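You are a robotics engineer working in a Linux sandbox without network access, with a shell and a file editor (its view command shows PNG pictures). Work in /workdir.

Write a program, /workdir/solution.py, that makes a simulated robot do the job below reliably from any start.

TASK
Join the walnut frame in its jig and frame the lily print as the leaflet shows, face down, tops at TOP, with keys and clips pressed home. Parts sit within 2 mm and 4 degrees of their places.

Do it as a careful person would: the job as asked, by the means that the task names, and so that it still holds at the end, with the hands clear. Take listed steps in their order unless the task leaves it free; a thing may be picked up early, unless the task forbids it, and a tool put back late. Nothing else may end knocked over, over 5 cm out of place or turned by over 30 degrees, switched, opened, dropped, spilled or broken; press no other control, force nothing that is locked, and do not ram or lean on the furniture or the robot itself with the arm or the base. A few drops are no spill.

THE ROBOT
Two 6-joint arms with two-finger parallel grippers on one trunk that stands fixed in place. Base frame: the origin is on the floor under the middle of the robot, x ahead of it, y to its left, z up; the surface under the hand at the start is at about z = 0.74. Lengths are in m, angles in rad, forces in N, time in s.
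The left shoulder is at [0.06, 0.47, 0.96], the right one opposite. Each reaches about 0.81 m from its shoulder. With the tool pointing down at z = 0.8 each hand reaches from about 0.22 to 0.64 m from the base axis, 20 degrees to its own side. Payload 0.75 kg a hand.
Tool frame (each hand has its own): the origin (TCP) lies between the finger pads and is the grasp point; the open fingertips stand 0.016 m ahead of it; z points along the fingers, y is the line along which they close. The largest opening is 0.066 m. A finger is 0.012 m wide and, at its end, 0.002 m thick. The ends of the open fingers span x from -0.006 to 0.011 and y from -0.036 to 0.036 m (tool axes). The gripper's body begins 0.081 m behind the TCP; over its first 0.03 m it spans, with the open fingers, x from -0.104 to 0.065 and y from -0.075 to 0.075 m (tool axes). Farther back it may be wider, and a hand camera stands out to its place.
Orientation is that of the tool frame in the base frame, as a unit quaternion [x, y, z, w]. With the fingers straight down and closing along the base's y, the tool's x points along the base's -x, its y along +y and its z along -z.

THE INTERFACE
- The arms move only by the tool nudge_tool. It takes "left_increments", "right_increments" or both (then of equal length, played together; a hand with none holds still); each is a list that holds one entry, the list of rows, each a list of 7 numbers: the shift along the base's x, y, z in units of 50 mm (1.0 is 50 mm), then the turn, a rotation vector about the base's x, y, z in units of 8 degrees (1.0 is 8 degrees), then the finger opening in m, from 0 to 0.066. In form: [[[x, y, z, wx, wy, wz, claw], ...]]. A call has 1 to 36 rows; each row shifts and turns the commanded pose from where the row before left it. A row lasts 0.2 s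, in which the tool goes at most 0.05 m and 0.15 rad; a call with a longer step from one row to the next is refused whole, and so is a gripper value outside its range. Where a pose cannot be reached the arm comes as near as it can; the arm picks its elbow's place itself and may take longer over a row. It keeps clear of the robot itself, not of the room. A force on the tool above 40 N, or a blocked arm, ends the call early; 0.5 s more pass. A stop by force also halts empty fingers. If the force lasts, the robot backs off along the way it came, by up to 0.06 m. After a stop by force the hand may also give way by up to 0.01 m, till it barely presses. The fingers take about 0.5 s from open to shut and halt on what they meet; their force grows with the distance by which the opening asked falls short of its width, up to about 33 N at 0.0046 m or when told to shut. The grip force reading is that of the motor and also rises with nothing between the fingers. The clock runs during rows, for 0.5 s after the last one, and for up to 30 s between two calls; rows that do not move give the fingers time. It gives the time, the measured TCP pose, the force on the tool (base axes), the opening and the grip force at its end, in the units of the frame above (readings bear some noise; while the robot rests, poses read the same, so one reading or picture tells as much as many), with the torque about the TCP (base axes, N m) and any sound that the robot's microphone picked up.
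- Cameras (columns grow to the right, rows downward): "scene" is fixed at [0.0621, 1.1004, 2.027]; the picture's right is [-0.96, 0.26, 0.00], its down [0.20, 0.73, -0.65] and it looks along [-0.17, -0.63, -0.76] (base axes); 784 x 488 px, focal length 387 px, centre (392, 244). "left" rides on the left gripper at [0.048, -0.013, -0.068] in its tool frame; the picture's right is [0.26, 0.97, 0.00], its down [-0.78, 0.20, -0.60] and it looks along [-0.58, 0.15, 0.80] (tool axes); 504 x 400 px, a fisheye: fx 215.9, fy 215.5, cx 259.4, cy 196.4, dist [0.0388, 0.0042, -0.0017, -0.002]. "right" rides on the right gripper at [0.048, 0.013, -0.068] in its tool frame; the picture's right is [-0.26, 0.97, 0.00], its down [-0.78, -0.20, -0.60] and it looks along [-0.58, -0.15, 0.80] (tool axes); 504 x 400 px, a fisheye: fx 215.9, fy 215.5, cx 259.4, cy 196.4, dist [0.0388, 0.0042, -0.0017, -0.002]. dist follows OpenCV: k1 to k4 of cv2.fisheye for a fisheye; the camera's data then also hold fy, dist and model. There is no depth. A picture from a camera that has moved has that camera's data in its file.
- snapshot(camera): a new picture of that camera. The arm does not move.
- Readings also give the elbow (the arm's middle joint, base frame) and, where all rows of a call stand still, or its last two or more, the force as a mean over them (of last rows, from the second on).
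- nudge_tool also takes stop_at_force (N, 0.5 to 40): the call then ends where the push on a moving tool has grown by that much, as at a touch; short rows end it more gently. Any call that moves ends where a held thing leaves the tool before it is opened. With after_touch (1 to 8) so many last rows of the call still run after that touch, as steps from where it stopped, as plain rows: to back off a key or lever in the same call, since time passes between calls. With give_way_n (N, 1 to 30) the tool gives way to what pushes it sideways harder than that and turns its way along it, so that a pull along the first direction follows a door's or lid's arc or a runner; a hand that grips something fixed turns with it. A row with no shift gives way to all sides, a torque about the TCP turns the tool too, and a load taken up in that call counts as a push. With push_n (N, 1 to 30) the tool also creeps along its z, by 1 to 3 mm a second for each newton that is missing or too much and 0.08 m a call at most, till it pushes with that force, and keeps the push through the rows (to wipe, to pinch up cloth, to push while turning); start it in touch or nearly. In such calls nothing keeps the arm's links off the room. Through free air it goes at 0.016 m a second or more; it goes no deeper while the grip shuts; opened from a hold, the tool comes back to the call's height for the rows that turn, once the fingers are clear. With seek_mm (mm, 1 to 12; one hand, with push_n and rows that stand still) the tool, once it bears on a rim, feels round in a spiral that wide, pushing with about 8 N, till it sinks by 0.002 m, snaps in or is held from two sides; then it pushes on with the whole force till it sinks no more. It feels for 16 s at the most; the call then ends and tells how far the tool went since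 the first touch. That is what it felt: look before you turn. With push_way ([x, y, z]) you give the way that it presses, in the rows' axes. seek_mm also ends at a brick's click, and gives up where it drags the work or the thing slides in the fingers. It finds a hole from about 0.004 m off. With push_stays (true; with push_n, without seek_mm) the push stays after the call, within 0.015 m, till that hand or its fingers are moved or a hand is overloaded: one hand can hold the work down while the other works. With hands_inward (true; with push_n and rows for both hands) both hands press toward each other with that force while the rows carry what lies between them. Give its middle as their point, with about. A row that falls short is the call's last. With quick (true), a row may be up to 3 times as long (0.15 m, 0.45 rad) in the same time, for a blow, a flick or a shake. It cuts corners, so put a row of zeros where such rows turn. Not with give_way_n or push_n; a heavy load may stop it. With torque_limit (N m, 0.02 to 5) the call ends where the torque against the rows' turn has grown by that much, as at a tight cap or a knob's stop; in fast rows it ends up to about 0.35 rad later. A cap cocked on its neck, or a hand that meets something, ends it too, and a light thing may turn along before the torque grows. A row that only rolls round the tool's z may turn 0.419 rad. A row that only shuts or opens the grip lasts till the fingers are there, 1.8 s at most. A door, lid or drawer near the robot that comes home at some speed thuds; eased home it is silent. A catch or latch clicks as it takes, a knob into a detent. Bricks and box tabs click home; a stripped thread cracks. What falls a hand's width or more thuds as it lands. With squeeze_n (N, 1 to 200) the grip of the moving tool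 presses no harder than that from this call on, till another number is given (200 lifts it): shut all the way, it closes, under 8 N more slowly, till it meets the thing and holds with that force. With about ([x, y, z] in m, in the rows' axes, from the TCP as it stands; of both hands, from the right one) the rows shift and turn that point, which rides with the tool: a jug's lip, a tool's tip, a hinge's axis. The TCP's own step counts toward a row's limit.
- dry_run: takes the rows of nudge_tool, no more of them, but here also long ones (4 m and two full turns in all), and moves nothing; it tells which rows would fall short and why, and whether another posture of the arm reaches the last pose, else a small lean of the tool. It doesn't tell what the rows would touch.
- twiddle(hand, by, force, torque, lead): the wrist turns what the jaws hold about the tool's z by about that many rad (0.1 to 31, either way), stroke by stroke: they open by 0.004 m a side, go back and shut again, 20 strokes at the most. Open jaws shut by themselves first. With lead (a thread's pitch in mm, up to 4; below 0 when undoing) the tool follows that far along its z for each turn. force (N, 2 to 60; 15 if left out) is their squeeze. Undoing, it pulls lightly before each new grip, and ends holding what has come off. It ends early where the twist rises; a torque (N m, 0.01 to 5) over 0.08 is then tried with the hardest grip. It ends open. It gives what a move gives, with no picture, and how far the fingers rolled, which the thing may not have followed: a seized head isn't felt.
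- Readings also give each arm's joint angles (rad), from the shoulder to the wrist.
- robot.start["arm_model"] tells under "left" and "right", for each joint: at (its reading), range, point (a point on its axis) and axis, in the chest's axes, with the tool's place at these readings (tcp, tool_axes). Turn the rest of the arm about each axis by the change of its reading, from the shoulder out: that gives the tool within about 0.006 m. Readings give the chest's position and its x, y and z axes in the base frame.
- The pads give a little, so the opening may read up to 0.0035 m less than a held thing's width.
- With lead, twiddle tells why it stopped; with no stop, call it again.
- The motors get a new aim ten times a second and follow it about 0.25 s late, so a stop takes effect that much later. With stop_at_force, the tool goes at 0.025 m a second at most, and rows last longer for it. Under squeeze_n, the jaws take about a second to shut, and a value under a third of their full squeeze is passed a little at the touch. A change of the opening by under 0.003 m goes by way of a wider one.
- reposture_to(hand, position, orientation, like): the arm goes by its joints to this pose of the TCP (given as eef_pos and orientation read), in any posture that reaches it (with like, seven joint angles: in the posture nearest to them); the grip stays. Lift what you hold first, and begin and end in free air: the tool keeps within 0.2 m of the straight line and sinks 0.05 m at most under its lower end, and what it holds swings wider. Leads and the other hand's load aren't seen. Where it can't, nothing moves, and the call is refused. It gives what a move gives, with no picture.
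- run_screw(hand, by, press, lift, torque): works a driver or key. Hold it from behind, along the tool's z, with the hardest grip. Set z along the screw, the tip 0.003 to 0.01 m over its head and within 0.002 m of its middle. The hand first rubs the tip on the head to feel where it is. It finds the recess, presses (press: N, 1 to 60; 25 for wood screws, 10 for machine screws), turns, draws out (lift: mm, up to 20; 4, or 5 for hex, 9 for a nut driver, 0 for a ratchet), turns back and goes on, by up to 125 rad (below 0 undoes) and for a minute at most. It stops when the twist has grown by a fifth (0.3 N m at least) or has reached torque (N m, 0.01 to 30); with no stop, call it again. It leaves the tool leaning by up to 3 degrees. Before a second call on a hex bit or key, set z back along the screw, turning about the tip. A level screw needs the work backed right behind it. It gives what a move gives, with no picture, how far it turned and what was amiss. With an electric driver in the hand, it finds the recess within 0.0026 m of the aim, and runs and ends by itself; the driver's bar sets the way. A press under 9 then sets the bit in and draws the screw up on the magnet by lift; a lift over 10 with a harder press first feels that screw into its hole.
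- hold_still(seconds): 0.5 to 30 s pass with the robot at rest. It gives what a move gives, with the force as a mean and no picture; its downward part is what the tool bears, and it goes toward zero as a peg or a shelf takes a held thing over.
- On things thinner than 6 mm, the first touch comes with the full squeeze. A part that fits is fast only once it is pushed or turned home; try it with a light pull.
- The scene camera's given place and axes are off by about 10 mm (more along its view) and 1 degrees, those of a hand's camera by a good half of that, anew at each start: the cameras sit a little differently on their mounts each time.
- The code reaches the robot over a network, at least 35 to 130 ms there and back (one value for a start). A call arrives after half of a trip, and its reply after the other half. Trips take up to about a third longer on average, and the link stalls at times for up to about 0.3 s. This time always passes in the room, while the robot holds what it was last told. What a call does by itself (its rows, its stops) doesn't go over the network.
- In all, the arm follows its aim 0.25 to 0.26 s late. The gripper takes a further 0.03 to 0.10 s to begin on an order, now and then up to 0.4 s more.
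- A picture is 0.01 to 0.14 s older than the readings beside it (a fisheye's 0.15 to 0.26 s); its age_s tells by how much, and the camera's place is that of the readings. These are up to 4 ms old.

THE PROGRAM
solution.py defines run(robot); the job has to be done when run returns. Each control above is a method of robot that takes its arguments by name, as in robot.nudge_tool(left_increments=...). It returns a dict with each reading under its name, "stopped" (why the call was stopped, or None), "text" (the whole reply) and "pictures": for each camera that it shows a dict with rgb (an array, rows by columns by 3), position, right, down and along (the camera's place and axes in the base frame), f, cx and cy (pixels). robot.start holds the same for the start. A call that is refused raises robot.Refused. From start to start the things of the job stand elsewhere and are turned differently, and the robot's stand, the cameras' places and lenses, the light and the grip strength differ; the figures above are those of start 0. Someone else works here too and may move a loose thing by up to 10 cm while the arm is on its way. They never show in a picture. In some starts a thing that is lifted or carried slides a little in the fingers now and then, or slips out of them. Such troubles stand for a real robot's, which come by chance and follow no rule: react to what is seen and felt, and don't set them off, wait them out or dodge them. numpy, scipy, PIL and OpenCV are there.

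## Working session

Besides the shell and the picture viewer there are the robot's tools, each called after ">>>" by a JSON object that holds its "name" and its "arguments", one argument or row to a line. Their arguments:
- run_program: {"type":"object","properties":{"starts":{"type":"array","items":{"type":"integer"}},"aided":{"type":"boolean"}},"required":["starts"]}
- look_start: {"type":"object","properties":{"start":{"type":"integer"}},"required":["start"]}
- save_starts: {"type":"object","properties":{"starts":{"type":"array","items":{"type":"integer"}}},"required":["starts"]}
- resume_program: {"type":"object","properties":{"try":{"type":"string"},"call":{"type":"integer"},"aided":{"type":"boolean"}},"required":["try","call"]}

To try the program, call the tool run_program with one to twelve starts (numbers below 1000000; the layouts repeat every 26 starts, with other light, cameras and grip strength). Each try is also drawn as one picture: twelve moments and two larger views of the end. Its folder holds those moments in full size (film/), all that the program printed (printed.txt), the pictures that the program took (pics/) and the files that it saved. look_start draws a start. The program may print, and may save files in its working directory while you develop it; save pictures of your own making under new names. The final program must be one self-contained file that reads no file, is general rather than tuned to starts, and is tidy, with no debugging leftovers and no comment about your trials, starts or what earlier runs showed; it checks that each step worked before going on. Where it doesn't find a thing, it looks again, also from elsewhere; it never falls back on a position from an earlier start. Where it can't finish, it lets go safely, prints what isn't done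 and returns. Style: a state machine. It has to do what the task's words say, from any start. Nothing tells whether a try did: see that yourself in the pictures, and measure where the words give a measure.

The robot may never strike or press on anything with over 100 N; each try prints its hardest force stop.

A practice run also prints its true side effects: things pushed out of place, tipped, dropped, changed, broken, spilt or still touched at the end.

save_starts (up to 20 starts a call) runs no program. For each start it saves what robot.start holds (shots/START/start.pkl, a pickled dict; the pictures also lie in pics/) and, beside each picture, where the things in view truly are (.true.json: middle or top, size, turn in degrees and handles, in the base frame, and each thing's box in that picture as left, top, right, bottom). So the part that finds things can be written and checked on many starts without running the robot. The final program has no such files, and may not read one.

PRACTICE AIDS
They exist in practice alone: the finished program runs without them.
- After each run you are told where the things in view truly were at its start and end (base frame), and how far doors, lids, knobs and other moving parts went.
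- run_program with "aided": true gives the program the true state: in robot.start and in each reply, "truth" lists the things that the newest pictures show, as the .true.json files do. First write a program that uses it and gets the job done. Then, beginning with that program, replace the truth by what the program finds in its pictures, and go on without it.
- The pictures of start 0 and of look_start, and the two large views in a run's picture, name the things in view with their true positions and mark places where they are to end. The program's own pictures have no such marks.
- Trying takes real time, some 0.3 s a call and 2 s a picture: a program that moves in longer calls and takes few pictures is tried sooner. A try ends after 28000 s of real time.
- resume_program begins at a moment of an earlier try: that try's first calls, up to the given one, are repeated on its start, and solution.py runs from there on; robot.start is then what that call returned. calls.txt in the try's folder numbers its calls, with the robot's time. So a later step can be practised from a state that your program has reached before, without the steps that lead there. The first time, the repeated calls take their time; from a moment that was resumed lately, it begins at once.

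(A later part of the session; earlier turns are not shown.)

```bash
cd /workdir; cat src/d_arm.py src/e_plan.py
```

```text
# -------------------------------------------------------------------- arms

class Setback(Exception):
    """A step did not work out; it may be tried again."""


class Arm:
    """One arm and its camera. Poses are true ones, joint angles are as the motors read them."""

    GIVE = np.array([14, 2.8, 2.1, 8, 6, 20]) * 1e-3         # rad by which a joint yields to 1 N m
    FRICTION = np.array([2, 6, 3, 2.5, 3, 2.5]) * 1e-3       # rad by which a joint trails its aim
    BINDING = np.array([0, 1.25, 1.5, 0, 0, 0]) * 1e-3       # and so much more per N m
    STICKING = np.array([1.6, 1.1, 1, 0.8, 0.8, 0.8])        # times that lead start a joint from rest
    ROW_TIME, ROW_SHIFT, ROW_TURN = 0.2, 0.048, 8.3

    def __init__(self, robot, hand):
        self.robot, self.hand = robot, hand
        self.model = Kinematics(hand, robot.start)
        self.side = -self.model.side
        self.offsets, self.flex, self.base = np.zeros(6), np.zeros(6), pose()
        self.cast, self.snaps = np.zeros(3, np.float32), 0
        self.take(robot.start)
        self.opening = WIDE_OPEN
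        picture = robot.start["pictures"][hand]
        self.lens = Lens(picture)
        self.mount = inv(self.model.forward(self.joints)) @ pose(picture["position"],
                                                                 tool_axes(picture["along"], picture["down"]))
        self.aim = self.model.forward(self.at_ease(self.joints))

    def take(self, reply):
        self.reply = reply
        self.listen(reply)
        self.width = reply[self.hand + "_grip_width"]
        self.force = np.array(reply.get(self.hand + "_mean force", reply[self.hand + "_contact_force"]))
        # The tool's position reads more finely than the joints do.
        coarse = np.delete(reply[self.hand + "_joint angles"], 2)
        missing = reply[self.hand + "_eef_pos"] - self.model.forward(coarse)[:3, 3]
        J = self.model.jacobian(coarse)[:3]
        self.joints = coarse + J.T @ np.linalg.solve(J @ J.T + 0.002 * np.eye(3), missing)

    def listen(self, reply):
        self.snaps += any("heard" in line and ("snap" in line or "click" in line) for line in reply["text"].split("\n"))

    @property
    def tool(self):
        return self.tool_at(self.joints)

    def tool_at(self, joints):
        return self.base @ self.model.forward(joints + self.offsets + self.flex * self.model.loads(joints))

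    def joints_for(self, T):
        """Joint angles for a tool pose; None where the arm cannot work in it."""
        true = self.model.inverse(inv(self.base) @ T)
        if true is None:
            return None
        q = true - self.offsets
        q = q - self.flex * self.model.loads(q)
        within = (q > self.model.limits[:, 0] + 0.05) & (q < self.model.limits[:, 1] - 0.05)
        return q if within.all() and q[2] > 0.42 and q[4] > 0.3 else None

    def strain(self, T):
        """How awkward a pose is: 0 in the middle of the arm's range, 1 near its end."""
        q = self.joints_for(T)
        if q is None:
            return np.inf
        room = np.minimum(q - self.model.limits[:, 0], self.model.limits[:, 1] - q).min()
        return max((1.05 - q[2]) / 0.45, (0.8 - q[4]) / 0.35, (0.5 - room) / 0.32, 0) ** 2

    def at_ease(self, joints):
        """The aim at which the joints rest at these angles without straining against friction."""
        return joints - self.GIVE * self.model.loads(joints)

    def friction(self, joints):
        return self.FRICTION + self.BINDING * np.abs(self.model.loads(joints))

    def play(self, aims):
        """Sends the tool's aim through these poses, a row or more for each."""
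        rows = []
        for aim in aims:
            distance, degrees = gap(self.aim, aim)
            count = int(max(distance / self.ROW_SHIFT, degrees / self.ROW_TURN)) + 1
            step = difference(aim, self.aim) / count / np.repeat([0.05, np.radians(8)], 3)
            rows += [step.tolist() + [float(self.opening)]] * count
            self.aim = aim
        for first in range(0, len(rows), 36):
            self.take(self.robot.nudge_tool(**{self.hand + "_increments": [rows[first:first + 36]]}))
            if self.reply["stopped"] or "stopped in row" in self.reply["text"] or "out of reach" in self.reply["text"]:
                self.aim = self.model.forward(self.at_ease(self.joints))
                raise Setback("the %s arm was stopped on its way" % self.hand)

    def relax(self):
        """Takes the strain out of the joints."""
        self.play([self.model.forward(self.at_ease(self.joints))])

    def reset_aim(self):
        """In free air: tells the arm its aim outright, after calls that have moved it by themselves."""
        self.aim = self.model.forward(self.at_ease(self.joints))
        self.take(self.robot.reposture_to(hand=self.hand, position=self.aim[:3, 3].tolist(),
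                                          orientation=Rotation.from_matrix(self.aim[:3, :3]).as_quat().tolist(),
                                          like=np.insert(self.joints, 2, 0).tolist()))

    def follow(self, path, speed):
        """Runs along a dense list of joint angles, leading each joint by what its friction takes."""
        path = np.array(path)
        poses = [self.model.forward(q) for q in path]
        steps = np.array([gap(a, b) for a, b in zip(poses, poses[1:])])
        turns = np.maximum(np.radians(steps[:, 1]), 0.7 * np.abs(np.diff(path, axis=0)).max(axis=1))
        clock = np.r_[0, np.cumsum(np.maximum(steps[:, 0] / speed, turns / min(0.65, 6 * speed)) + 1e-9)]
        count = int(clock[-1] / self.ROW_TIME) + 3
        pace = np.minimum(np.minimum(np.arange(count) + 1, (count - np.arange(count) - 0.5) * 0.8), 2)
        times = np.cumsum(pace) / pace.sum() * clock[-1]
        lead, last, aims = np.zeros(6), path[0], []
        for q in np.array([np.interp(times, clock, joint) for joint in path.T]).T:
            lead, last = np.clip(lead + (q - last) / 0.002, -1, 1), q
            aims.append(self.model.forward(self.at_ease(q) + lead * self.friction(q)))
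        self.play(aims + [aims[-1], self.model.forward(self.at_ease(path[-1]))])

    def straight(self, poses):
        """Joint angles along straight lines through the poses; None where the arm cannot follow."""
        path = [self.joints_for(poses[0])]
        for A, B in zip(poses, poses[1:]):
            distance, degrees = gap(A, B)
            count = int(max(distance / 0.01, degrees / 4)) + 1
            path += [self.joints_for(between(A, B, (n + 1) / count)) for n in range(count)]
        path = path[1:] if path[0] is None else path
        if any(q is None for q in path) or np.abs(np.diff(path, axis=0)).max(initial=0) > 0.6:
            return None
        return path

    def line(self, *poses, speed=0.06):
        path = self.straight([self.tool, *poses])
        if path is None:
            raise Setback("the %s arm cannot reach that far" % self.hand)
        self.follow([self.joints] + path, speed)

    def rise(self, height):
        """Lifts the tool, drawing it toward the shoulder where the reach is short."""
        inward = unit((self.model.shoulder - self.tool[:3, 3]) * (1, 1, 0))
        stops = [shifted(self.tool, height * (Z + slant * inward)) for slant in (0, 0.3, 1)]
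        self.line(next((T for T in stops if self.straight([self.tool, T])), stops[0]))

    def lead(self, goal):
        """What has to be added to the aim for the joints to get to the goal despite their friction."""
        return self.STICKING * self.friction(goal) * np.clip((goal - self.joints) / 0.0015, -1, 1)

    def jog(self, T, trim, press=0):
        """Takes a small step to pose T, bearing down with a force on the way; the trim is added to the aim."""
        goal = self.joints_for(T)
        if goal is not None:
            ease = self.at_ease(goal)
            driven = ease + self.lead(goal) - press * self.GIVE * self.model.jacobian(goal)[2]
            self.play([shifted(self.model.forward(q), trim) for q in (driven, driven, ease)])

    def settle(self, T, across=0.7 * MM, up=1.5 * MM, point=TIP):
        """Works a point of the tool onto its place at pose T, in small corrections."""
        trim = np.zeros(3)
        for attempt in range(7):
            error = apply(T, point) - apply(self.tool, point)
            if max(norm(error[:2]) / across, abs(error[2]) / up) < 1 + 0.1 * attempt:
                break
            trim = np.clip(trim + 0.35 * error * (attempt > 0), -3 * MM, 3 * MM)
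            self.jog(T, trim)

    def push(self, T, force, way=-Z, stride=4 * MM):
        """Advances along a way to pose T against a resistance of up to about a force, or till something snaps in."""
        strain, left, snaps = 0, (T - self.tool)[:3, 3] @ way, self.snaps
        for step in range(30):
            before, wished = left, max(left - stride, 0)
            goal = self.joints_for(shifted(T, -wished * way))
            if goal is None or left < stride / 5 or self.snaps > snaps:
                break
            levers = way @ self.model.jacobian(goal)[:3]
            aim = self.model.forward(self.at_ease(goal) + self.lead(goal) + strain * self.GIVE * levers)
            self.play([between(self.aim, aim, 0.7), aim])
            left = (T - self.tool)[:3, 3] @ way
            strain = np.clip(strain + (left - wished) / (self.GIVE @ levers ** 2), 0, force)
            if step and strain == force and before - left < MM:
                break

    def feel_in(self, T, offsets, depth):
        """Dabs lightly at one offset from pose T after another; tells whether the tool sank to within a depth of T."""
        trim, snaps = np.zeros(3), self.snaps

        def step(offset, up, press):
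            height = (self.tool - T)[2, 3]
            aim = shifted(T, (*offset, height + up))
            self.jog(aim, trim, press)
            trim[:2] = np.clip(trim[:2] + 0.25 * (aim - self.tool)[:2, 3], -1.5 * MM, 1.5 * MM)
            return height - (self.tool - T)[2, 3]

        for number, offset in enumerate(offsets):
            if number:
                step(offset, 1.5 * MM, 0)
            stalls = 0
            while stalls < 3:
                stalls += step(offset, -2 * MM, 0.5 + 1.2 * stalls) < 0.7 * MM
                if (self.tool - T)[2, 3] < depth or self.snaps > snaps:
                    return True
        return False

    def drag(self, by):
        """Shifts the tool against a resistance, each step making up for what the last one fell short."""
        start, count = self.tool[:3, 3], int(norm(by) / 0.02) + 1
        for share in [*np.arange(1, count + 1) / count, 1]:
            step = start + share * by - self.tool[:3, 3]
            self.play([shifted(self.aim, step * n / 4) for n in (1, 2, 3, 4)])

    def set_opening(self, opening):
        self.opening = opening
        self.play([self.aim] * (int(abs(opening - self.width) / 0.03) + 1))

    def look(self):
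        reply = self.robot.snapshot(camera=self.hand)
        self.listen(reply)
        return View(reply["pictures"][self.hand]["rgb"], self)


class Calibration:
    """Finds by how much an arm's readings are off, from sightings of slabs that lie flat on the bench."""

    SPREAD = np.r_[[0.03] * 3, [0.07] * 3,                     # joint offsets
                   1e-6, 0.0015, 0.002, 0.008, 0.008, 1e-6,    # bending under the links' weight
                   0.005, 0.005, 0.003, 0.006, 0.006, 1e-6]    # pose of the shoulder

    def __init__(self, arm, views):
        self.arm = arm
        self.mount, certainty = fit_mount(views, arm.mount)
        arm.mount = self.mount
        self.prior = block_diag(np.diag(1 / self.SPREAD ** 2), certainty)
        self.values = np.zeros(24)
        self.sightings, self.places = [], []

    def add(self, view, fit, place):
        """Notes a fit of slab number `place`, or of a new slab if that is None, and returns its number."""
        if place is None:
            place = len(self.places)
            self.places.append(flat(*fit.pose[:2, 3], TABLE, heading(fit.pose)))
        shake = self.twists(np.eye(3), view.camera[:3, 3], fit.pose[:3, 3]) * spread(0.5, 0.5, 0.1, 0.1)
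        self.sightings.append((view.joints, inv(view.camera) @ fit.pose, place,
                               np.linalg.inv(2 * fit.covariance + shake @ shake.T)))
        return place

    @staticmethod
    def twists(axes, origin, point):
        """How a pose at the point moves with shifts along, and turns about, axes through the origin."""
        return np.block([[axes, np.cross(axes.T, point - origin).T], [np.zeros_like(axes), axes]])

    def motion(self, joints, point):
        """How a pose that rides with the camera moves with each calibration value."""
        arm, loads = self.arm, self.arm.model.loads(joints)
        tool, origins, axes = arm.model.frames(joints + arm.offsets + arm.flex * loads)
        by_joint = np.vstack([np.cross(axes, point - origins).T, axes.T])
        return np.hstack([by_joint, by_joint * loads, self.twists(np.eye(3), arm.model.shoulder, point),
                          self.twists(tool[:3, :3], (tool @ arm.mount)[:3, 3], point)])

    def solve(self):
        arm, size = self.arm, 24 + 3 * len(self.places)
        for robust in (1e4, 200, 30, 30):
            H, g = np.eye(size), np.zeros(size)
            H[:24, :24], g[:24] = self.prior, self.prior @ self.values
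            self.misfits = []
            for joints, seen, place, information in self.sightings:
                tool = arm.tool_at(joints)
                slab = tool @ arm.mount @ seen
                error = difference(slab, self.places[place])
                J = np.zeros((6, size))
                J[:, :24] = self.motion(joints, slab[:3, 3])
                J[[0, 1, 5], 24 + 3 * place + np.arange(3)] = -1
                self.misfits.append(error @ information @ error)
                weighted = J.T @ information / (1 + self.misfits[-1] / robust)
                H, g = H + weighted @ J, g + weighted @ error
                # The fingertips lie within some millimetres of where they are read.
                J = self.motion(joints, tool[:3, 3])[:3, :18]
                weighted = J.T / (0.004 ** 2 * len(self.sightings))
                H[:18, :18] += weighted @ J
                g[:18] += weighted @ (tool - arm.model.forward(joints))[:3, 3]
            step = -np.linalg.solve(H, g)
            self.values += step[:24]
            self.places = [nudged(T, np.r_[by[:2], 0, 0, 0, by[2]]) for T, by in zip(self.places, step[24:].reshape(-1, 3))]
            arm.offsets, arm.flex = self.values[:6].copy(), self.values[6:12].copy()
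            arm.base = nudged(pose(arm.model.shoulder), self.values[12:18]) @ pose(-arm.model.shoulder)
            arm.mount = nudged(self.mount, self.values[18:])


# ---------------------------------------------------------------- planning

DOWN = np.diag([-1.0, 1.0, -1.0])


def separation(a, A, b, B, limit):
    """About how far two shapes at poses A and B are apart, up to a limit."""
    if norm(apply(A, a.middle) - apply(B, b.middle)) > a.radius + b.radius + limit:
        return limit
    T = inv(B) @ A
    corners = apply(T, a.vertices)
    if (corners.min(axis=0) > b.high + limit).any() or (corners.max(axis=0) < b.low - limit).any():
        return limit
    return min(b.distance(apply(T, a.skin), limit), a.distance(apply(inv(T), b.skin), limit))


def hand_at(T, opening, load):
    """The bodies that make up a hand with its load."""
    fingers = [Body(FINGERS[side], T @ pose(Y * side * opening / 2)) for side in (1, -1)]
    return fingers + [Body(PALM, T)] + ([Body(load.shape, T @ load.pose)] if load else [])


def clearance(T, opening, obstacles, load=None, limit=0.02):
    """The room that a hand at pose T, with its load, has to the bench and the obstacles."""
    room = limit
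    for shape, at in hand_at(T, opening, load):
        margin = 6 * MM * (shape is PALM)
        room = min(room, apply(at, shape.vertices)[:, 2].min() - TABLE - margin)
        for other in obstacles:
            if room < 0:
                return room
            room = min(room, separation(shape, at, *other, room + margin) - margin)
    return room


def forearm_room(arm, joints, obstacles):
    """The room that an arm has to the obstacles between its elbow and its wrist, up to 5 mm."""
    forearm = np.linspace(*arm.model.frames(joints)[1][2:4], 12)
    return min(other.shape.distance(apply(inv(other.pose), forearm), 0.05) for other in obstacles) - 0.045


def viewpoint(arm, target, distance, lean, swing=0, roll=0):
    """The tool pose that shows the target just beside the fingertips.

    The tool leans away from the shoulder, is swung about the target and rolled about itself (degrees)."""
    out = target - arm.model.shoulder
    R = turn(Z, np.degrees(np.arctan2(out[1], out[0])) + swing) @ turn(Y, -lean) @ DOWN @ turn(Z, roll)
    return pose(target - R @ (arm.mount[:3, 3] + distance * unit((-0.2, 0, 1))), R)


def raised(arm, T, height):
    """Joint angles for the pose lifted to a height, drawn toward the shoulder as far as need be."""
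    inward = unit((arm.model.shoulder - T[:3, 3]) * (1, 1, 0))
    for share, back in product((1, 0.6), (0, 0.03, 0.06, 0.1, 0.15)):
        q = arm.joints_for(shifted(T, Z * share * max(height - T[2, 3], 0) + back * inward))
        if q is not None:
            return q
    return arm.joints


def routes(arm, goal):
    """Lists of joint angles to pass through on the way to the goal, the simplest first."""
    start = arm.tool
    top = max(start[2, 3], goal[2, 3])
    yield []
    for lift in (0, 0.04, 0.09, 0.15, 0.22):
        yield [raised(arm, T, top + lift) for T in (start, goal)]
    chance = np.random.default_rng(0)
    for number in range(80):
        height = chance.uniform(top, max(top, TABLE + 0.4))
        ends = [raised(arm, shifted(T, -T[:3, 2] * chance.uniform(0, 0.1) - T[:3, 3] * chance.uniform(0, (0.1, 0.2, 0))), height)
                for T in (start, goal)]
        if number % 2:
            ends = [q + chance.normal((0, -0.2, 0, 0, 0, 0), (0.1, 0.1, 0.1, 0.05, 0.05, 0))
                    for q in (arm.joints, arm.joints_for(goal))]
        middle = np.mean(ends, axis=0) + chance.normal((0, -0.3, 0.3, 0, 0, 0), (0.2, 0.15, 0.15, 0.2, 0.15, 0))
        if all(arm.joints_for(arm.tool_at(q)) is not None for q in (middle, *ends)):
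            yield [ends[0], middle, ends[1]]


def route(arm, goal, obstacles, load=None):
    """A dense, rounded path of joint angles to the goal that keeps clear of the obstacles."""
    end, start = arm.joints_for(goal), arm.tool
    if end is None or forearm_room(arm, end, obstacles) < -0.01:
        return None
    tightest = min(forearm_room(arm, q, obstacles) for q in (arm.joints, end)) - 5 * MM
    opening = max(arm.opening, arm.width)
    ends = [(T, clearance(T, opening, obstacles, load)) for T in (start, goal)]

    def free(q):
        T = arm.tool_at(q)
        needed = min([0.016] + [room + 0.25 * gap(T, at)[0] for at, room in ends]) - 2 * MM
        return (clearance(T, opening, obstacles, load, max(needed, 0) + MM) >= needed
                and forearm_room(arm, q, obstacles) > tightest)

    for stops in routes(arm, goal):
        stops = [arm.joints, *stops, end]
        path = np.vstack([np.linspace(a, b, int(norm((b - a) * (0.55, 0.55, 0.3, 0.25, 0.25, 0.1)) / 0.008) + 2)
                          for a, b in zip(stops, stops[1:])])
        for _ in range(8):
            path[1:-1] = (path[:-2] + path[1:-1] + path[2:]) / 3
        if all(free(q) for first in (4, 0, 2, 6) for q in path[first:-1:8]):
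            return path
    return None


Grasp = namedtuple("Grasp", "tool width cost")                         # the tool's pose in the part's frame
Move = namedtuple("Move", "cost arm grasp approach opening target")    # approach: that pose before the fingers shut


def pinches(closing, width, tilts, tip, straight=-Z, cost=0):
    """Grasps that close along one of a part's axes; tip gives the fingertips' place (mm) for the tool's axes."""
    turns = [turn(closing, tilt) @ tool_axes(straight, sign * closing) for sign in (1, -1) for tilt in tilts]
    return [Grasp(pose(np.multiply(tip(R), MM) - R @ TIP, R), width * MM, cost) for R in turns]


def tip_above(height, x=0.0, y=0.0):
    """Puts the fingertips' lowest corner at a height."""
    return lambda R: (x, y, height + 4.85 * abs(R[2, 0]))


FITTING_GRASPS = {
    **{shape: pinches(Z, 2 * shape.high[2] / MM, range(-50, 51, 10), lambda R: (-62, 0, 0), X) for shape in SHEETS},
    RAIL: (pinches(Y, 34, range(-42, 43, 6), tip_above(7.8))
           + pinches(Y, 27, range(-24, 25, 6), tip_above(17, 0, -3.5), cost=4)),
    KEY: pinches(X, 18, range(-42, 43, 6), tip_above(-0.5)) + pinches(X, 18, range(-18, 19, 6), tip_above(3.7), cost=1),
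    CLIP: (pinches(Y, 7.4, range(-42, 43, 6), tip_above(4.6, 0.8))
           + pinches(X, 13.1, range(-42, 43, 6), tip_above(3.8, 0.8), cost=0.8)),
}
TURNING_GRASPS = {
    RAIL: (pinches(Z, 24, range(-24, 25, 6), lambda R: (0, 2 + 4.85 * abs(R[1, 0]), 12), straight=-Y)
           + pinches(Z, 24, range(-24, 25, 6), lambda R: (0, -7 - 4.85 * abs(R[1, 0]), 12), straight=Y)),
    KEY: (pinches(X, 18, range(0, 360, 9), lambda R: -R[:, 2])
          + pinches(Y, 12, range(-18, 19, 6), tip_above(-5), cost=2)
          + pinches(Z, 16, range(0, 360, 9), lambda R: R[:, 2], straight=X)),
    CLIP: (pinches(X, 13.1, (-58, -54, -50, 50, 54, 58), lambda R: (0.8, -R[1, 2], 7))
           + pinches(X, 30.7, range(90, 271, 9), lambda R: (8.45, 0, 1) + 3 * R[:, 2])
           + pinches(Z, 2.1, (70, 80, 90, 100, -70, -80, -90, -100), lambda R: (16, 0, 1) + R[:, 2], straight=-X, cost=2)),
}
RIB_GRASPS = [grasp for y in (0, -20, 20, -40, 40)
              for grasp in pinches(X, 20, range(-30, 31, 10), tip_above(18, SLOTS[0], y), cost=abs(y) / 80)]


def backed(T, distance):
    return shifted(T, -distance * T[:3, 2])


def effort(arm, T):
    """How awkward it is to work at a pose: infinite out of reach."""
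    strain = arm.strain(T) if T[2, 2] < -0.45 else np.inf
    return strain + strain ** 4 / 4 + (angle(T[:3, 2], -Z) / 40) ** 2


def best_opening(T, width, plays, obstacles):
    """The most room that the fingers can have as they come at a part and shut, and the opening that gives it."""
    room, opening = -1, 0
    for play in plays:
        if room < play:
            here = min(clearance(backed(T, back), width + 2 * play, obstacles, limit=play) for back in (0, 0.015))
            room, opening = max((room, opening), (round(here, 4), width + 2 * play))
    return min(room, clearance(T, width, obstacles, limit=8 * MM)) if room > 0 else room, opening


def pickups(arms, part, grasps, obstacles):
    """The ways to take hold of a part, as moves that lack a target.

    Where reach or room is short the fingers meet the part askew, and it aligns itself as they shut."""
    sheet, leaning = part.shape in SHEETS, part.shape is RAIL and 8 < angle(part.pose[:3, 2], Z) < 60
    skews = (0, 4, -4, 8, -8, 11, -11, 14, -14) if sheet else (0, 8, -8, 14, -14) if leaning else (0,)
    for arm, grasp in product(arms, grasps):
        approaches = [(turned_about(grasp.tool, apply(grasp.tool, TIP), turn(grasp.tool[:3, 0], skew)), grasp.cost + (skew / 6) ** 2)
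                      for skew in skews]
        for cost, approach in sorted(((effort(arm, part.pose @ at) + extra, at) for at, extra in approaches
                                      if part.pose[2, :3] @ at[:3, 2] < -0.45
                                      and arm.strain(shifted(part.pose @ at, 0.04 * Z)) < 1.7), key=lambda pair: pair[0]):
            T = part.pose @ approach
            if (cost < np.inf and forearm_room(arm, arm.joints_for(T), obstacles) > 0
                    and arm.straight([backed(T, 0.035), T, shifted(T, 0.04 * Z)])):
                room, opening = best_opening(T, grasp.width, np.array([16, 12] if sheet else [8, 5, 3, 2]) * MM, obstacles)
                if room > 0.3 * MM:
                    yield Move(cost + 2 * MM / room, arm, grasp, approach, opening, None)
                    break


def moves(pickups, targets, obstacles):
    """The ways to bring a part to one of the targets, the easiest first."""
    options = [move._replace(cost=move.cost + target.cost + 1.5 * effort(move.arm, target.pose @ move.grasp.tool), target=target)
               for move in pickups for target in targets]
    for move in sorted((move for move in options if move.cost < np.inf), key=lambda move: move.cost):
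        T = move.target.pose @ move.grasp.tool
        if (clearance(T, move.grasp.width + 6 * MM, obstacles, limit=MM) > 0.3 * MM
                and move.arm.straight([shifted(T, 0.05 * Z), T, backed(T, 0.03)])
                and forearm_room(move.arm, move.arm.joints_for(T), obstacles) > 0):
            yield move
```

```bash
cd /workdir; cat src/f_find.py
```

```text
# ---------------------------------------------------------- finding things

def rings(*radii):
    """Level shifts to all sides, by these radii in mm."""
    return [(x, y, 0, 0, 0, 0) for radius in radii for x, y in arc(0, 0, radius * MM, range(0, 360, 60 if radius < 8 else 45))]


def refit(shape, guess, views, freedom, hiders=(), good=0.5, nudges=rings(5, 10), **options):
    """A fit that is begun anew from beside the guess for as long as it is not good."""
    best = None
    for by in np.vstack([np.zeros(6), nudges]):
        fit = Fit(shape, nudged(guess, by), views, freedom, (7, 5, 4, 3, 2, 1.5, 1.5), hiders, shape.tint, **options)
        best = fit if best is None or fit.score > best.score + 0.02 else best
        if best.score > good:
            break
    return best


def patches(view, tint, level, least=25):
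    """The patches of a tint that cover some mm2 at a height, as (place, mask)."""
    mask = (view.tint(tint) * view.clear > 0.5).astype(np.uint8)
    cores = cv2.morphologyEx(mask, cv2.MORPH_OPEN, np.ones((3, 3), np.uint8))
    count, labels = cv2.connectedComponents(grown(cores, 2).astype(np.uint8))
    found = []
    for label in range(1, count):
        patch = (labels == label) & (mask > 0)
        place = view.on_level(view.lens.grid[patch].mean(axis=0), level)
        area = patch.sum() * (norm(place - view.camera[:3, 3]) / view.lens.focal[0] / MM) ** 2
        if least < area < 2000:
            found.append((place, patch))
    return found


def crossing(eyes, rays, guess):
    """The point nearest to some rays; the guess settles what they leave open."""
    across = [np.eye(3) - np.outer(ray, ray) for ray in rays] + [0.003 * np.eye(3)]
    return np.linalg.solve(sum(across), sum(A @ point for A, point in zip(across, [*eyes, guess])))


def all_turns(directions=160, rolls=24):
    heights = (np.arange(directions) + 0.5) / directions * 2 - 1
    return Rotation.from_euler("ZYZ", [(2.39996 * n, np.arccos(height), (roll + n * 0.38) * 2 * np.pi / rolls)
                                       for n, height in enumerate(heights) for roll in range(rolls)]).as_matrix()


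TURNS = all_turns()


def likeness(shape, turns, view, patch, middle, cell=1.5 * MM, size=32):
    """How well the shape's silhouette, in each of some orientations, matches a patch."""
    sight = tool_axes(middle - view.camera[:3, 3], view.camera[:3, 1])[:, :2]
    centre = view.camera[:3, 3] + view.rays(view.lens.grid[patch].mean(axis=0)) * norm(middle - view.camera[:3, 3])
    steps = (np.arange(size) + 0.5 - size / 2) * cell
    grid = np.stack(np.meshgrid(steps, steps, indexing="ij"), axis=-1).reshape(-1, 2)
    seen = sample(patch.astype(np.float32), view.pixels(centre + grid @ sight.T))
    spots = shape.surface.astype(np.float32) @ (turns.transpose(0, 2, 1) @ sight / cell).astype(np.float32)
    spots -= spots.mean(axis=1, keepdims=True)
    for _ in range(2):
        cells = np.clip(spots + size / 2, 0, size - 1).astype(np.int16)
        drawn = np.zeros((len(turns), size * size), np.float32)
        np.put_along_axis(drawn, cells[..., 0] * size + cells[..., 1], 1, axis=1)
        area = drawn.sum(axis=1)
        spots -= (drawn @ grid / cell / area[:, None])[:, None].astype(np.float32)
    shared = drawn @ seen
    return shared / (area + seen.sum() - shared)


def despite_glare(find, shape, views, point, good):
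    """What a search for a shiny part at a point finds; unless that is good, it is tried again with the part's glare."""
    fit = find()
    if shape is RAIL or (fit and fit.score > good):
        return fit
    for view in views:
        view.allow_glare(shape.tint, point)
    return max(filter(None, (fit, find())), key=lambda fit: fit.score, default=None)


def find_small_part(shape, views, near):
    """The fit of a key or clip that lies in any orientation near a point; None if there is none."""
    fit = despite_glare(lambda: match_patches(shape, views, near), shape, views, near, 0.62)
    return fit if fit and fit.score > 0.35 else None


def match_patches(shape, views, near):
    """The best fit of a small part to the patches of its tint near a point."""
    sights = []
    for view in views:
        off = [(angle(place - view.camera[:3, 3], near - view.camera[:3, 3]), patch)
               for place, patch in patches(view, shape.tint, near[2])]
        degrees, patch = min(off, key=lambda pair: pair[0], default=(90, None))
        if np.radians(degrees) * norm(near - view.camera[:3, 3]) < 0.02:
            sights.append((view, patch))
    if len(sights) < min(2, len(views)):
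        return None
    views = [view for view, _ in sights]
    middle = crossing([view.camera[:3, 3] for view in views],
                      [view.rays(view.lens.grid[patch].mean(axis=0)) for view, patch in sights], near)
    merits = np.concatenate([sum(likeness(shape, turns, view, patch, middle) for view, patch in sights)
                             for turns in np.array_split(TURNS, 16)])
    fits = []
    for _ in range(12):
        R = TURNS[merits.argmax()]
        merits[np.einsum("nij,ij->n", TURNS, R) > 1 + 2 * np.cos(np.radians(30))] = 0
        fit = Fit(shape, pose(middle - R @ shape.surface.mean(axis=0), R), views, spread(4, 4, 15, 15),
                  (4, 4, 3, 2, 2, 1.5, 1.5), tint=shape.tint)
        fit.likeness = np.mean([likeness(shape, fit.pose[None, :3, :3], view, patch, middle) for view, patch in sights])
        fits.append(fit)
    return max(fits, key=lambda fit: fit.score + fit.likeness)


def fit_rail(guess, views):
    """A rail's fit; it may lie either way round, lean to either side, or have been tipped over."""
    def sunk(T):
        return max(TABLE - apply(T, RAIL.vertices)[:, 2].min(), 0)

    def merit(fit):
        return fit.score + 0.12 * fit.pose[2, 2] - 15 * max(sunk(fit.pose) - 6 * MM, 0)

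    def rolled(T, spin, roll):
        face_down = tool_axes(T[:3, 0], np.cross(Z, T[:3, 0])) @ turn(Y, -90)
        return pose(apply(T, RAIL.middle), face_down @ turn(Z, spin) @ turn(X, roll)) @ pose(-RAIL.middle)

    found, guesses = [], [guess]
    for rolls in ((0, -18, 18), (-90, 90, 180), (0, -18, 18)):
        fits = [Fit(RAIL, shifted(T, sunk(T) * Z), views, spread(10, 10, 10, 5), (6, 4, 3, 2), tint=RAIL.tint, slack=MM)
                for T in starmap(rolled, product(guesses, (0, 180), rolls))]
        found += [Fit(RAIL, fit.pose, views, spread(10, 10, 10, 5), (3, 2, 1.5, 1.5), tint=RAIL.tint, slack=MM)
                  for fit in sorted(fits, key=merit)[-3:]]
        best = max(found, key=merit)
        guesses = [guess, max(found, key=lambda fit: fit.score).pose]
        if best.score < 0.3 or (merit(best) > 0.72 and best.pose[2, 2] > 0.8):
            break
    return best


def find_rails(views, middle, taken):
    """The rails that lie on the bench around a point, apart from where the taken bodies are."""
    chart = Chart([*middle[:2], TABLE + 0.024], 0.42, 0.004)
    walnut = np.maximum(chart.lay(views, RAIL.tint), 0) * ~chart.under(taken, 0.02)

    def pattern(x, y):
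        out = np.maximum(np.abs(x) - 0.095, np.abs(y) - 0.017)
        inside, around = out <= 0, np.abs(out - 0.009) < 0.005
        return inside / inside.sum() - 0.6 * around / around.sum()

    fits = [fit_rail(T @ pose(-RAIL.middle), views)
            for merit, T in chart.search(walnut, pattern, 0.115, np.arange(-90, 90, 3), 7, (0.12, 0.028)) if merit > 0.15]
    rails = []
    for fit in sorted(fits, key=lambda fit: -fit.score * fit.support):
        rail = Body(RAIL, fit.pose)
        if fit.score > 0.45 and all(RAIL.distance(apply(inv(other.pose), [rail.middle]), 0.02) > 8 * MM
                                    for other in rails + taken if other.shape is RAIL):
            rails.append(rail)
    return rails


def find_jig(view, middle):
    """The jig's fit in one view; the camera's colour cast is taken from it."""
    chart = Chart([*middle[:2], TABLE + 0.016], 0.5, 0.007)
    around = chart.points[25:-25, 25:-25].reshape(-1, 3)
    view.set_cast(np.median(sample(view.logs, view.pixels(around[view.sees(around)])), axis=0) + (0.125, 0, 0))
    fits = []
    for _, T in chart.search(chart.lay([view], "wood"), rim_pattern(0.27, 0.27, 0.03, 0.02), 0.23,
                             np.arange(-45, 45, 5), 3, 0.08):
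        T = shifted(T, -0.016 * Z)
        view.set_cast(view.colour(JIG, T))
        fits.append(refit(JIG, align_slab(view, JIG, T), [view], spread(20, 20, 5, 5), good=0.62,
                          nudges=rings(7, 14, 22)))
    fit = max(fits, key=lambda fit: fit.score * min(fit.count / 300, 1) - 0.4 * norm(fit.pose[:3, 3] - middle))
    view.set_cast(view.colour(JIG, fit.pose))
    return fit


def top_side(views, jig):
    """The jig's pose turned so that its -x side is the one with the red word TOP."""
    label = np.array(list(product(np.arange(-130, -112), np.arange(-25, 26), [17.4]))) * MM

    def redness(T):
        points = apply(T, label)
        logs = np.vstack([sample(view.logs, view.pixels(points[view.sees(points, [(JIG, T)])])) for view in views])
        return np.percentile(logs @ (1, -1.7, 0.7), 80)

    return max((jig @ flat(0, 0, 0, degrees) for degrees in (0, 90, 180, 270)), key=redness)


def bench_edge(views, jig):
    """The x at which the bench ends between the jig and the robot."""
    chart = Chart(jig[:3, 3], 0.36, 0.003)
    rows = chart.points[:, 0, 0] < jig[0, 3] - 0.15
    strip = chart.lay(views, "bench")[rows][:, np.abs(chart.points[0, :, 1] - jig[1, 3]) < 0.15]
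    return chart.points[np.cumsum(strip.mean(axis=1) - 0.1).argmin(), 0, 0]


def find_board(shape, views, middle, taken, hiders=()):
    """The fit of a pale board around a point; hiders are given in the board's frame."""
    chart = Chart([*middle[:2], TABLE + 0.011], 0.42, 0.007)
    wood = np.where(chart.under(taken), -0.5, chart.lay(views, "wood"))
    found = chart.search(wood, rim_pattern(*(shape.high - shape.low)[:2], 0.03, 0.02), 0.23, np.arange(-45, 45, 5), 2, 0.03)
    return max((refit(shape, T, views, spread(20, 5, 2, 5), [(other, T @ at) for other, at in hiders])
                for T in (shifted(T, -0.011 * Z) for _, T in found)), key=lambda fit: fit.score)


def find_spots(shape, views, allowed):
    """Rough places of the keys or clips that the views show, the surest first."""
    level = TABLE + 0.02
    sights = [(view, place) for view in views for place, _ in patches(view, shape.tint, level, 50) if allowed(place)]
    eyes = np.array([view.camera[:3, 3] for view, _ in sights]).reshape(-1, 3)
    rays = unit(np.array([place for _, place in sights]).reshape(-1, 3) - eyes)
    unused, spots = np.ones(len(sights), bool), []
    points = np.array([eye + ray * (TABLE + height - eye[2]) / ray[2]
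                       for eye, ray in zip(eyes, rays) for height in np.arange(0.005, 0.055, 0.005)])
    while unused.any():
        misses = np.linalg.norm(np.cross(points[:, None] - eyes, rays), axis=2)
        votes = np.maximum(1 - (misses / 0.012) ** 2, 0) * unused
        best = votes.sum(axis=1).argmax()
        agreeing = votes[best] > 0
        if agreeing.sum() >= 2:
            spots.append(crossing(eyes[agreeing], rays[agreeing], points[best]))
        unused &= ~agreeing
    return spots
```

```bash
cd /workdir; cat src/g_bench.py
```

```text
# --------------------------------------------------------------- the bench

def around(shape, T):
    return [Body(shape, flat(0, 0, 0, -90 * quarter) @ T) for quarter in range(4)]


# Where the parts belong, in the jig's frame. Key n joins rails n and n + 1; clip n sits in rail n.
RAIL_SEATS = around(RAIL, flat(-90.5 * MM, 0, 16 * MM, -90))
KEY_SEATS = around(KEY, flat(-91.5 * MM, 91.5 * MM, 32 * MM, 45))
SHEET_SEATS = [Body(shape, pose(Z * height * MM)) for shape, height in ((PANE, 32), (PRINT, 34.5), (BACK, 37.8))]
CLIP_SEATS = around(CLIP, flat(-94 * MM, 0, 40 * MM))
RACKED = [(seat.shape, pose((slot * MM, 0, 90.5 * MM), turn(Y, 90))) for seat, slot in zip(SHEET_SEATS, SLOTS)]

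TRUNK = Shape([block(-200, 175, -650, 650, 600, 885), block(-60, 40, -50, 50, 885, 1500),
               block(-60, 170, 380, 560, 885, 1000), block(-60, 170, -560, -380, 885, 1000)], 60)
UNEXPLORED = Shape([block(200, 900, -700, 700, 0, 185)], 60)
LEAFLET_ZONE = Shape([block(225, 600, -270, 270, 0, 280)], 40)
WALL = Shape([block(-300, 600, -900, -605, 0, 800)], 60)
FLOOR = Shape([block(-900, 0, -900, 900, -740, -739)], 900)

# Viewpoints as distance, lean, swing and roll.
CLOSE_UPS = [(0.115, 35, -25), (0.115, 35, 55), (0.115, 18, 15), (0.13, 10, 0, 90), (0.13, 10, 0, -90)]
RAIL_VIEWS = [(0.2, 20, -20, 20), (0.19, 15, 30, 40), (0.22, 25, -50, 10), (0.24, 10, 0, -30)]

Target = namedtuple("Target", "pose seat local cost")    # local: the pose relative to where the part then ends up


class Bench:
    """What is known about the things on the bench, and the looking that keeps it up to date."""

    def __init__(self, robot):
        self.arms = self.left, self.right = [Arm(robot, hand) for hand in HANDS]
        self.first_views = {arm: [View(robot.start["pictures"][arm.hand]["rgb"], arm)] for arm in self.arms}
        self.fixtures = [Body(TRUNK, pose())]
        self.unexplored = [Body(UNEXPLORED, pose(Z * TABLE))]
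        self.jig = self.home = self.edge = None
        self.boards, self.loose, self.fitted, self.sockets = {}, [], {}, {}
        self.lost, self.decoys = [], []    # where parts went missing, and where sightings came to nothing
        self.loads, self.fitters = dict.fromkeys(self.arms), {}
        self.sidestep = np.zeros(2)        # degrees by which viewpoints lean and swing away from the usual ones

    def frame(self, but=()):
        """The parts that are fitted so far."""
        return [Body(seat.shape, self.jig.pose @ at) for seat, at in self.fitted.items() if seat not in but]

    def things(self, but=None):
        jig = [self.jig, *self.frame()] if self.jig else []
        return [body for body in jig + [*self.boards.values(), *self.loose, *self.fixtures, *self.unexplored]
                if body is not but]

    def other(self, arm):
        return self.left if arm is self.right else self.right

    def grounded(self, part):
        """The part, set onto what it lies on if it was measured a little above or within that."""
        room = min([apply(part.pose, part.shape.vertices)[:, 2].min() - TABLE]
                   + [separation(*part, *body, 4 * MM) for body in self.things(part)])
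        return Body(part.shape, shifted(part.pose, -room * Z if abs(room) < 3.5 * MM else 0 * Z))

    def check_hold(self, arm):
        if self.loads[arm] and arm.width < 0.3 * MM:
            self.loads[arm] = None
            self.lost.append(arm.tool[:3, 3])
            raise Setback("a part has slipped out of the fingers")

    def note_fitted(self, seat, arm):
        self.fitted[seat], self.fitters[seat], self.loads[arm] = inv(self.jig.pose) @ self.place_of(seat), arm, None

    def seat_holding(self, part):
        """The seat in whose hole a key or clip stands, if there is one."""
        for seat in KEY_SEATS + CLIP_SEATS:
            off = inv(self.place_of(seat)) @ part.pose
            if seat.shape is part.shape and norm(off[:3, 3] * (1, 1, 1.4)) < 7 * MM and abs(off[2, 2]) > 0.97:
                return seat
        return None

    def askew(self, part, seat):
        return part.shape is CLIP and abs(heading(inv(self.place_of(seat)) @ part.pose)) > 3.3

    def nearer_arm(self, point):
        return self.left if point[1] > self.home[1, 3] + 0.12 else self.right

    # Getting about

    def travel(self, arm, T):
        self.check_hold(arm)
        other = self.other(arm)
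        path = route(arm, T, self.things() + hand_at(other.tool, other.width, self.loads[other]), self.loads[arm])
        if path is not None:
            arm.follow(path, 0.15 if self.loads[arm] else 0.22)
        return path is not None

    def park(self, arm):
        T = pose((0.3, 0.44 * arm.side, TABLE + 0.27), DOWN)
        if not self.loads[arm] and gap(arm.tool, T)[0] > 0.06 and not self.travel(arm, T):
            raise Setback("the %s arm finds no way back" % arm.hand)

    def go(self, arm, T):
        self.park(self.other(arm))
        arm.reset_aim()
        if not self.travel(arm, T):
            raise Setback("the %s arm finds no way" % arm.hand)

    def view(self, arm, target, distance, lean, swing=0, roll=0, but=None):
        """A picture of a point from about the wished viewpoint; None if the hand finds no place there."""
        self.park(self.other(arm))
        obstacles = self.things()
        if not any(self.loads.values()):
            lean, swing = self.sidestep + (lean, swing)
        screens = [body for body in self.things(but) if body.shape in (PRINT, BACK) and norm(body.middle - target) > 0.1]
        options = sorted(product((0, 1, 2, 4), (0, 1, -1, 2, -2, 3), (0, -1, 1, -2, 2)), key=norm)
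        poses = (viewpoint(arm, target, distance + 0.015 * farther, lean + 8 * steeper, swing + 12 * aside, roll)
                 for farther, steeper, aside in options)

        def suits(T):
            eye = apply(T, arm.mount[:3, 3])
            return (arm.strain(T) < 1.3 and clearance(T, arm.opening, obstacles, self.loads[arm]) > 0.012
                    and forearm_room(arm, arm.joints_for(T), obstacles) > 0
                    and not (but and any(shape.hides(apply(inv(at), eye), apply(inv(at), [target])) for shape, at in screens)))

        return arm.look() if any(self.travel(arm, T) for T in islice(filter(suits, poses), 3)) else None

    def views(self, arm, target, wishes, but=None, enough=3):
        views = list(islice(filter(None, (self.view(arm, target, *wish, but=but) for wish in wishes)), enough))
        if not views:
            raise Setback("the %s hand cannot get a look" % arm.hand)
        return views

    # Getting to know the place

    def calibrate(self, arm):
        """Finds the jig, and uses it as a gauge for the arm and its camera."""
        self.park(arm)
        self.first_views[arm].append(arm.look())
        middle, calibration, views = self.jig.pose[:3, 3] if self.jig else np.array([0.5, 0, TABLE]), None, []
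        for swing, roll in ((0, -35), (0, 35), (20, 0), (-20, -70)):
            view = self.views(arm, middle, [(0.4, 25, swing * arm.side, roll * arm.side)])[0]
            calibration = calibration or Calibration(arm, self.first_views[arm] + [view])
            view.locate()
            fit = find_jig(view, middle)
            if fit.score > 0.55:
                break
        else:
            raise Setback("the jig is not to be seen")
        calibration.add(view, fit, None)
        calibration.solve()
        jig = calibration.places[0]
        self.unexplored = [Body(Shape([block(-250, 250, -600, 150, 0, 55), block(-50, 250, 190, 600, 0, 185)], 60), jig),
                           Body(LEAFLET_ZONE, jig)]
        for wish in ((0.3, 35, 35, 80), (0.22, 30, 0, 110), (0.2, 55), (0.18, 30), (0.22, 30, 0, -110),
                     (0.3, 35, -35, -80), (0.36, 35)):
            view = self.view(arm, jig[:3, 3], *wish)
            if view:
                fit = max((refit(JIG, T, [view], spread(20, 20, 5, 5), good=0.6)
                           for T in (jig, align_slab(view, JIG, jig))), key=lambda fit: fit.score)
                if fit.score > 0.5:
                    calibration.add(view, fit, 0)
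                    calibration.solve()
                    jig = calibration.places[0]
                    views.append(view)
        if len(views) < 4:
            raise Setback("the jig was not seen well enough")
        for view in views:
            view.locate()
        jig = top_side(views, jig)
        if self.jig:
            arm.base = self.jig.pose @ inv(jig) @ arm.base
        else:
            self.jig, self.home, self.edge = Body(JIG, jig), jig, bench_edge(views, jig)
            self.fixtures += [Body(zone, pose(jig[:3, 3])) for zone in (LEAFLET_ZONE, WALL)]

    def off_limits(self):
        return [self.jig, Body(FLOOR, pose(X * (self.edge + 0.005))), *self.fixtures]

    def survey_right(self):
        x, y = self.home[:2, 3]
        views = [self.view(self.right, np.array([x, y - aside, TABLE]), *wish) for aside, *wish in
                 ((0.24, 0.36, 15, -20), (0.43, 0.36, 15), (0.44, 0.28, 10, 0, 90), (0.24, 0.28, 15, 0, 100))]
        views = [view for view in views if view]
        tray = find_board(TRAY, views, np.array([x, y - 0.3]), self.off_limits())
        if tray.score > 0.45:
            self.boards[TRAY] = Body(TRAY, tray.pose)
        return views

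    def survey_left(self):
        x, y = self.home[:2, 3]
        views = [self.view(self.left, np.array([x + ahead, y + aside, TABLE]), *wish) for ahead, aside, *wish in
                 ((0.04, 0.31, 0.34, 15, 0, 90), (-0.12, 0.22, 0.3, 10, 20), (-0.12, 0.4, 0.3, 10, 10),
                  (-0.1, 0.31, 0.24, 35, 20), (0.04, 0.31, 0.34, 15, 0, -90))]
        views = [view for view in views if view]
        racked = [sheet for sheet, seat in zip(RACKED, SHEET_SEATS) if seat not in self.fitted]
        board = find_board(BOARD, views, np.array([x, y + 0.3]), self.off_limits(), racked[-2:])
        if board.score < 0.4:
            raise Setback("the sheet board is not to be seen")
        self.boards[BOARD] = Body(BOARD, board.pose)
        self.loose = [body for body in self.loose if body.shape not in SHEETS]
        self.loose += [Body(shape, board.pose @ at) for shape, at in racked]
        return views

    def survey_spot(self, point):
        return self.views(self.nearer_arm(point), np.r_[point[:2], TABLE],
                          [(0.3, 15, -30, 20), (0.3, 15, 30, 60), (0.26, 35, 10)])

    def note_parts(self, shape, views):
        """Adds the parts of one kind that the views show: as loose ones, or as fitted ones that are yet to be checked."""
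        if shape is RAIL:
            middle = np.mean([view.on_level(view.lens.centre - (0, 90), TABLE) for view in views], axis=0)
            found = find_rails(views, middle, self.off_limits()[1:] + self.frame())
        else:
            x, y = self.home[:2, 3]
            spots = find_spots(shape, views, lambda p: self.edge < p[0] < x + 0.22 and abs(p[1] - y) < 0.6)
            found = [Body(shape, pose(spot - shape.middle)) for spot in spots]
            for seat, spot in product(KEY_SEATS if shape is KEY else CLIP_SEATS, spots):
                if seat in self.sockets and norm(apply(self.place_of(seat), Z * shape.high[2]) - spot) < 0.014:
                    self.note_fitted(seat, views[0].arm)
        known = [body for body in self.frame() + self.loose if body.shape is shape]
        found = [body for body in found if all(norm(body.middle - other.middle) > 0.015 for other in known)]
        found.sort(key=lambda body: sum(norm(body.middle - decoy) < 0.02 for decoy in self.decoys))
        self.loose += found[:max(4 - len(known), 0)]

    # Looking closely

    def study(self, arm, part):
        """Measures a loose part's pose with the camera of the arm that is to take it."""
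        if part.shape is RAIL:
            views = self.views(arm, part.middle, RAIL_VIEWS, part, 3 if self.sidestep.any() else 2)
            fit = fit_rail(part.pose, views)
            found = fit.score > 0.45
        elif part.shape in SHEETS:
            return self.track_board(self.views(arm, self.boards[BOARD].middle, [(0.3, 20, 0, 60)]))
        else:
            views = self.views(arm, part.middle, CLOSE_UPS, part)
            fit = found = find_small_part(part.shape, views, part.middle)
        if not found:
            self.forget(part)
            raise Setback("a part is not where it was")
        part.pose = fit.pose

    def forget(self, part):
        self.loose.remove(part)
        self.decoys.append(part.middle)
        self.lost.append(part.middle)

    def track_board(self, views):
        """Measures the sheet board's pose; the sheets in its slots go with it."""
        board, sheets = self.boards[BOARD], [body for body in self.loose if body.shape in SHEETS]
        fit = refit(BOARD, levelled(board.pose, TABLE), views, spread(10, 1, 0.1, 3),
                    [body for body in sheets if body.shape is not PANE])
        if fit.score < 0.3:
            self.loose = [body for body in self.loose if body not in sheets]
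            raise Setback("the sheet board is not where it was")
        for body in sheets + [board]:
            body.pose = fit.pose @ inv(board.pose) @ body.pose

    def hiders(self, view):
        load = self.loads[view.arm]
        return [Body(load.shape, view.tool @ load.pose)] if load and load.shape is not PANE else []

    def track_socket(self, view, seat):
        """Measures where the hole for a key or clip is."""
        fit = refit(SOCKETS[seat.shape], self.jig.pose @ seat.pose, [view], spread(3, 1e-3, 1e-3, 0.2), self.hiders(view),
                    good=0.6, nudges=rings(2.5))
        self.sockets[seat] = inv(self.jig.pose) @ fit.pose if fit.score > 0.3 else seat.pose

    def track_jig(self, views, least=0.3):
        """Measures the jig's pose as it is seen from these views; once the rails are in, by the frame."""
        hiders = [body for view in views for body in self.hiders(view)]
        if RAIL_SEATS[-1] in self.fitted:
            shape, hiders = FRAME, hiders + [self.jig, *self.frame(RAIL_SEATS + KEY_SEATS + SHEET_SEATS[:1])]
        else:
            shape, hiders = JIG, hiders + self.frame()
        for good in (0.5, 0):    # only a good fit is believed away from where the jig was
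            fit = refit(shape, levelled(self.jig.pose, TABLE), views, spread(10, 0.1, 1e-3, 4), hiders, good)
            if fit.score > good:
                break
        if fit.score < least:
            raise Setback("the jig is not where it was")
        self.jig.pose = fit.pose

    def find_jig_again(self):
        """Looks for the jig from above, in case it has been moved."""
        views = self.views(self.right, self.jig.middle, [(0.3, 25, 0, 35)])
        try:
            self.track_jig(views, 0.5)
        except Setback:
            fit = find_jig(views[0], self.jig.middle)
            turns = [levelled(fit.pose, TABLE) @ flat(0, 0, 0, degrees) for degrees in (0, 90, 180, 270)]
            if fit.score > 0.3:
                self.jig.pose = min(turns, key=lambda T: gap(T, self.jig.pose)[1])
            self.track_jig(views)

    def check_rail(self, arm, seat):
        """Tells whether a rail lies flat in its place, as seen from near or else from above the whole jig."""
        jig = self.jig.pose
        for target, wish in ((self.place_of(seat)[:3, 3], (0.2, 25)), (self.jig.middle, (0.26, 25, 0, 35))):
            views, self.jig.pose = self.views(arm, target, [wish]), jig
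            with suppress(Setback):
                self.track_jig(views)
            place = self.place_of(seat)
            fit = Fit(RAIL, place, views, spread(3, 1e-3, 1e-3, 1), (4, 3, 2, 1.5, 1.5), [self.jig, *self.frame([seat])], RAIL.tint)
            if fit.score > 0.42 and gap(fit.pose, place)[0] < 4 * MM:
                return True
        return False

    def check_key(self, arm, seat):
        """Tells whether a key stands or lies in its socket."""
        view = self.views(arm, self.place_of(seat)[:3, 3], [(0.13, 25)])[0]
        self.track_jig([view])
        return max(view.overlap(stub, self.place_of(seat) @ pose((x, y, 0))) for stub in KEY_STUBS
                   for x, y in [(0, 0)] + arc(0, 0, 1.5 * MM, range(0, 360, 60))) > 0.7

    def check_clip(self, arm, seat):
        """Tells whether a clip stands in its hole with its tongue straight inward."""
        clip = Body(CLIP, self.place_of(seat))
        views = self.views(arm, clip.middle, CLOSE_UPS, clip)
        self.track_jig(views)
        fit = find_small_part(CLIP, views, clip.middle)
        clip = fit and Body(CLIP, fit.pose)
        return clip and self.seat_holding(clip) is seat and not self.askew(clip, seat)

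    def track_load(self, arm, view):
        """Measures how a part sits in the fingers, in which it may have slid and turned."""
        self.check_hold(arm)
        load, axes = self.loads[arm], view.tool[:3, :3]
        shape, guess = load.shape, view.tool @ load.pose

        def fits(slides, pitch, mm, degrees, reaches):
            return [Fit(shape, nudged(guess, np.r_[axes @ (x, 0, z) * MM, by * axes[:, 1]]), [view],
                        np.r_[np.multiply(mm, MM), np.radians(degrees)], reaches, tint=shape.tint, axes=view.tool)
                    for x, z in slides for by in (0, -pitch, pitch)]

        def small_fit():
            best = max(fits(product((0, -4, 4), (0, 3.5)), 0.3, (1.5, 0.15, 0.5), (0.2, 2, 0.2), (5, 4, 3, 2, 1.5)),
                       key=lambda fit: view.overlap(shape, fit.pose) + 0.3 * fit.score - np.dot(gap(fit.pose, guess), (20, 0.002)))
            best.score = view.overlap(shape, best.pose)
            return best

        if shape is RAIL:
            fit = max(fits(((0, 0), (0, 4), (-4, 0), (4, 2), (0, 9), (-8, 2), (8, 2)), 0.15, (2, 0.3, 1), (0.05, 6, 1),
                           (7, 5, 4, 3, 2, 1.5, 1.5)), key=lambda fit: fit.score - 8 * gap(fit.pose, guess)[0])
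        else:
            fit = despite_glare(small_fit, shape, [view], apply(guess, shape.middle), 0.78)
        if fit.score < (0.3 if shape is RAIL else 0.4):
            raise Setback("a part is not in the fingers as it should be")
        load.pose = inv(view.tool) @ fit.pose

    def watch_sheet(self, arm, empty):
        """Measures how a sheet sits in the fingers, by what it has changed in the other hand's picture."""
        view, load = empty.arm.look(), self.loads[arm]
        view.compare(empty)
        guess = arm.tool @ load.pose
        slides = [difference(shifted(turned_about(guess, arm.tool[:3, 3], turn(guess[:3, 2], degrees)), down * guess[:3, 0]), guess)
                  for down in (0, 0.008) for degrees in (4, -4, 0, 8, -8, 13, -13)]
        fit = refit(load.shape, guess, [view], spread(10, 4, 3, 8), good=0.66, nudges=slides, axes=guess)
        if fit.score < 0.45:
            raise Setback("a sheet is not in the fingers as it should be")
        load.pose = inv(arm.tool) @ fit.pose

    def place_of(self, seat):
        return self.jig.pose @ self.sockets.get(seat, seat.pose)
```

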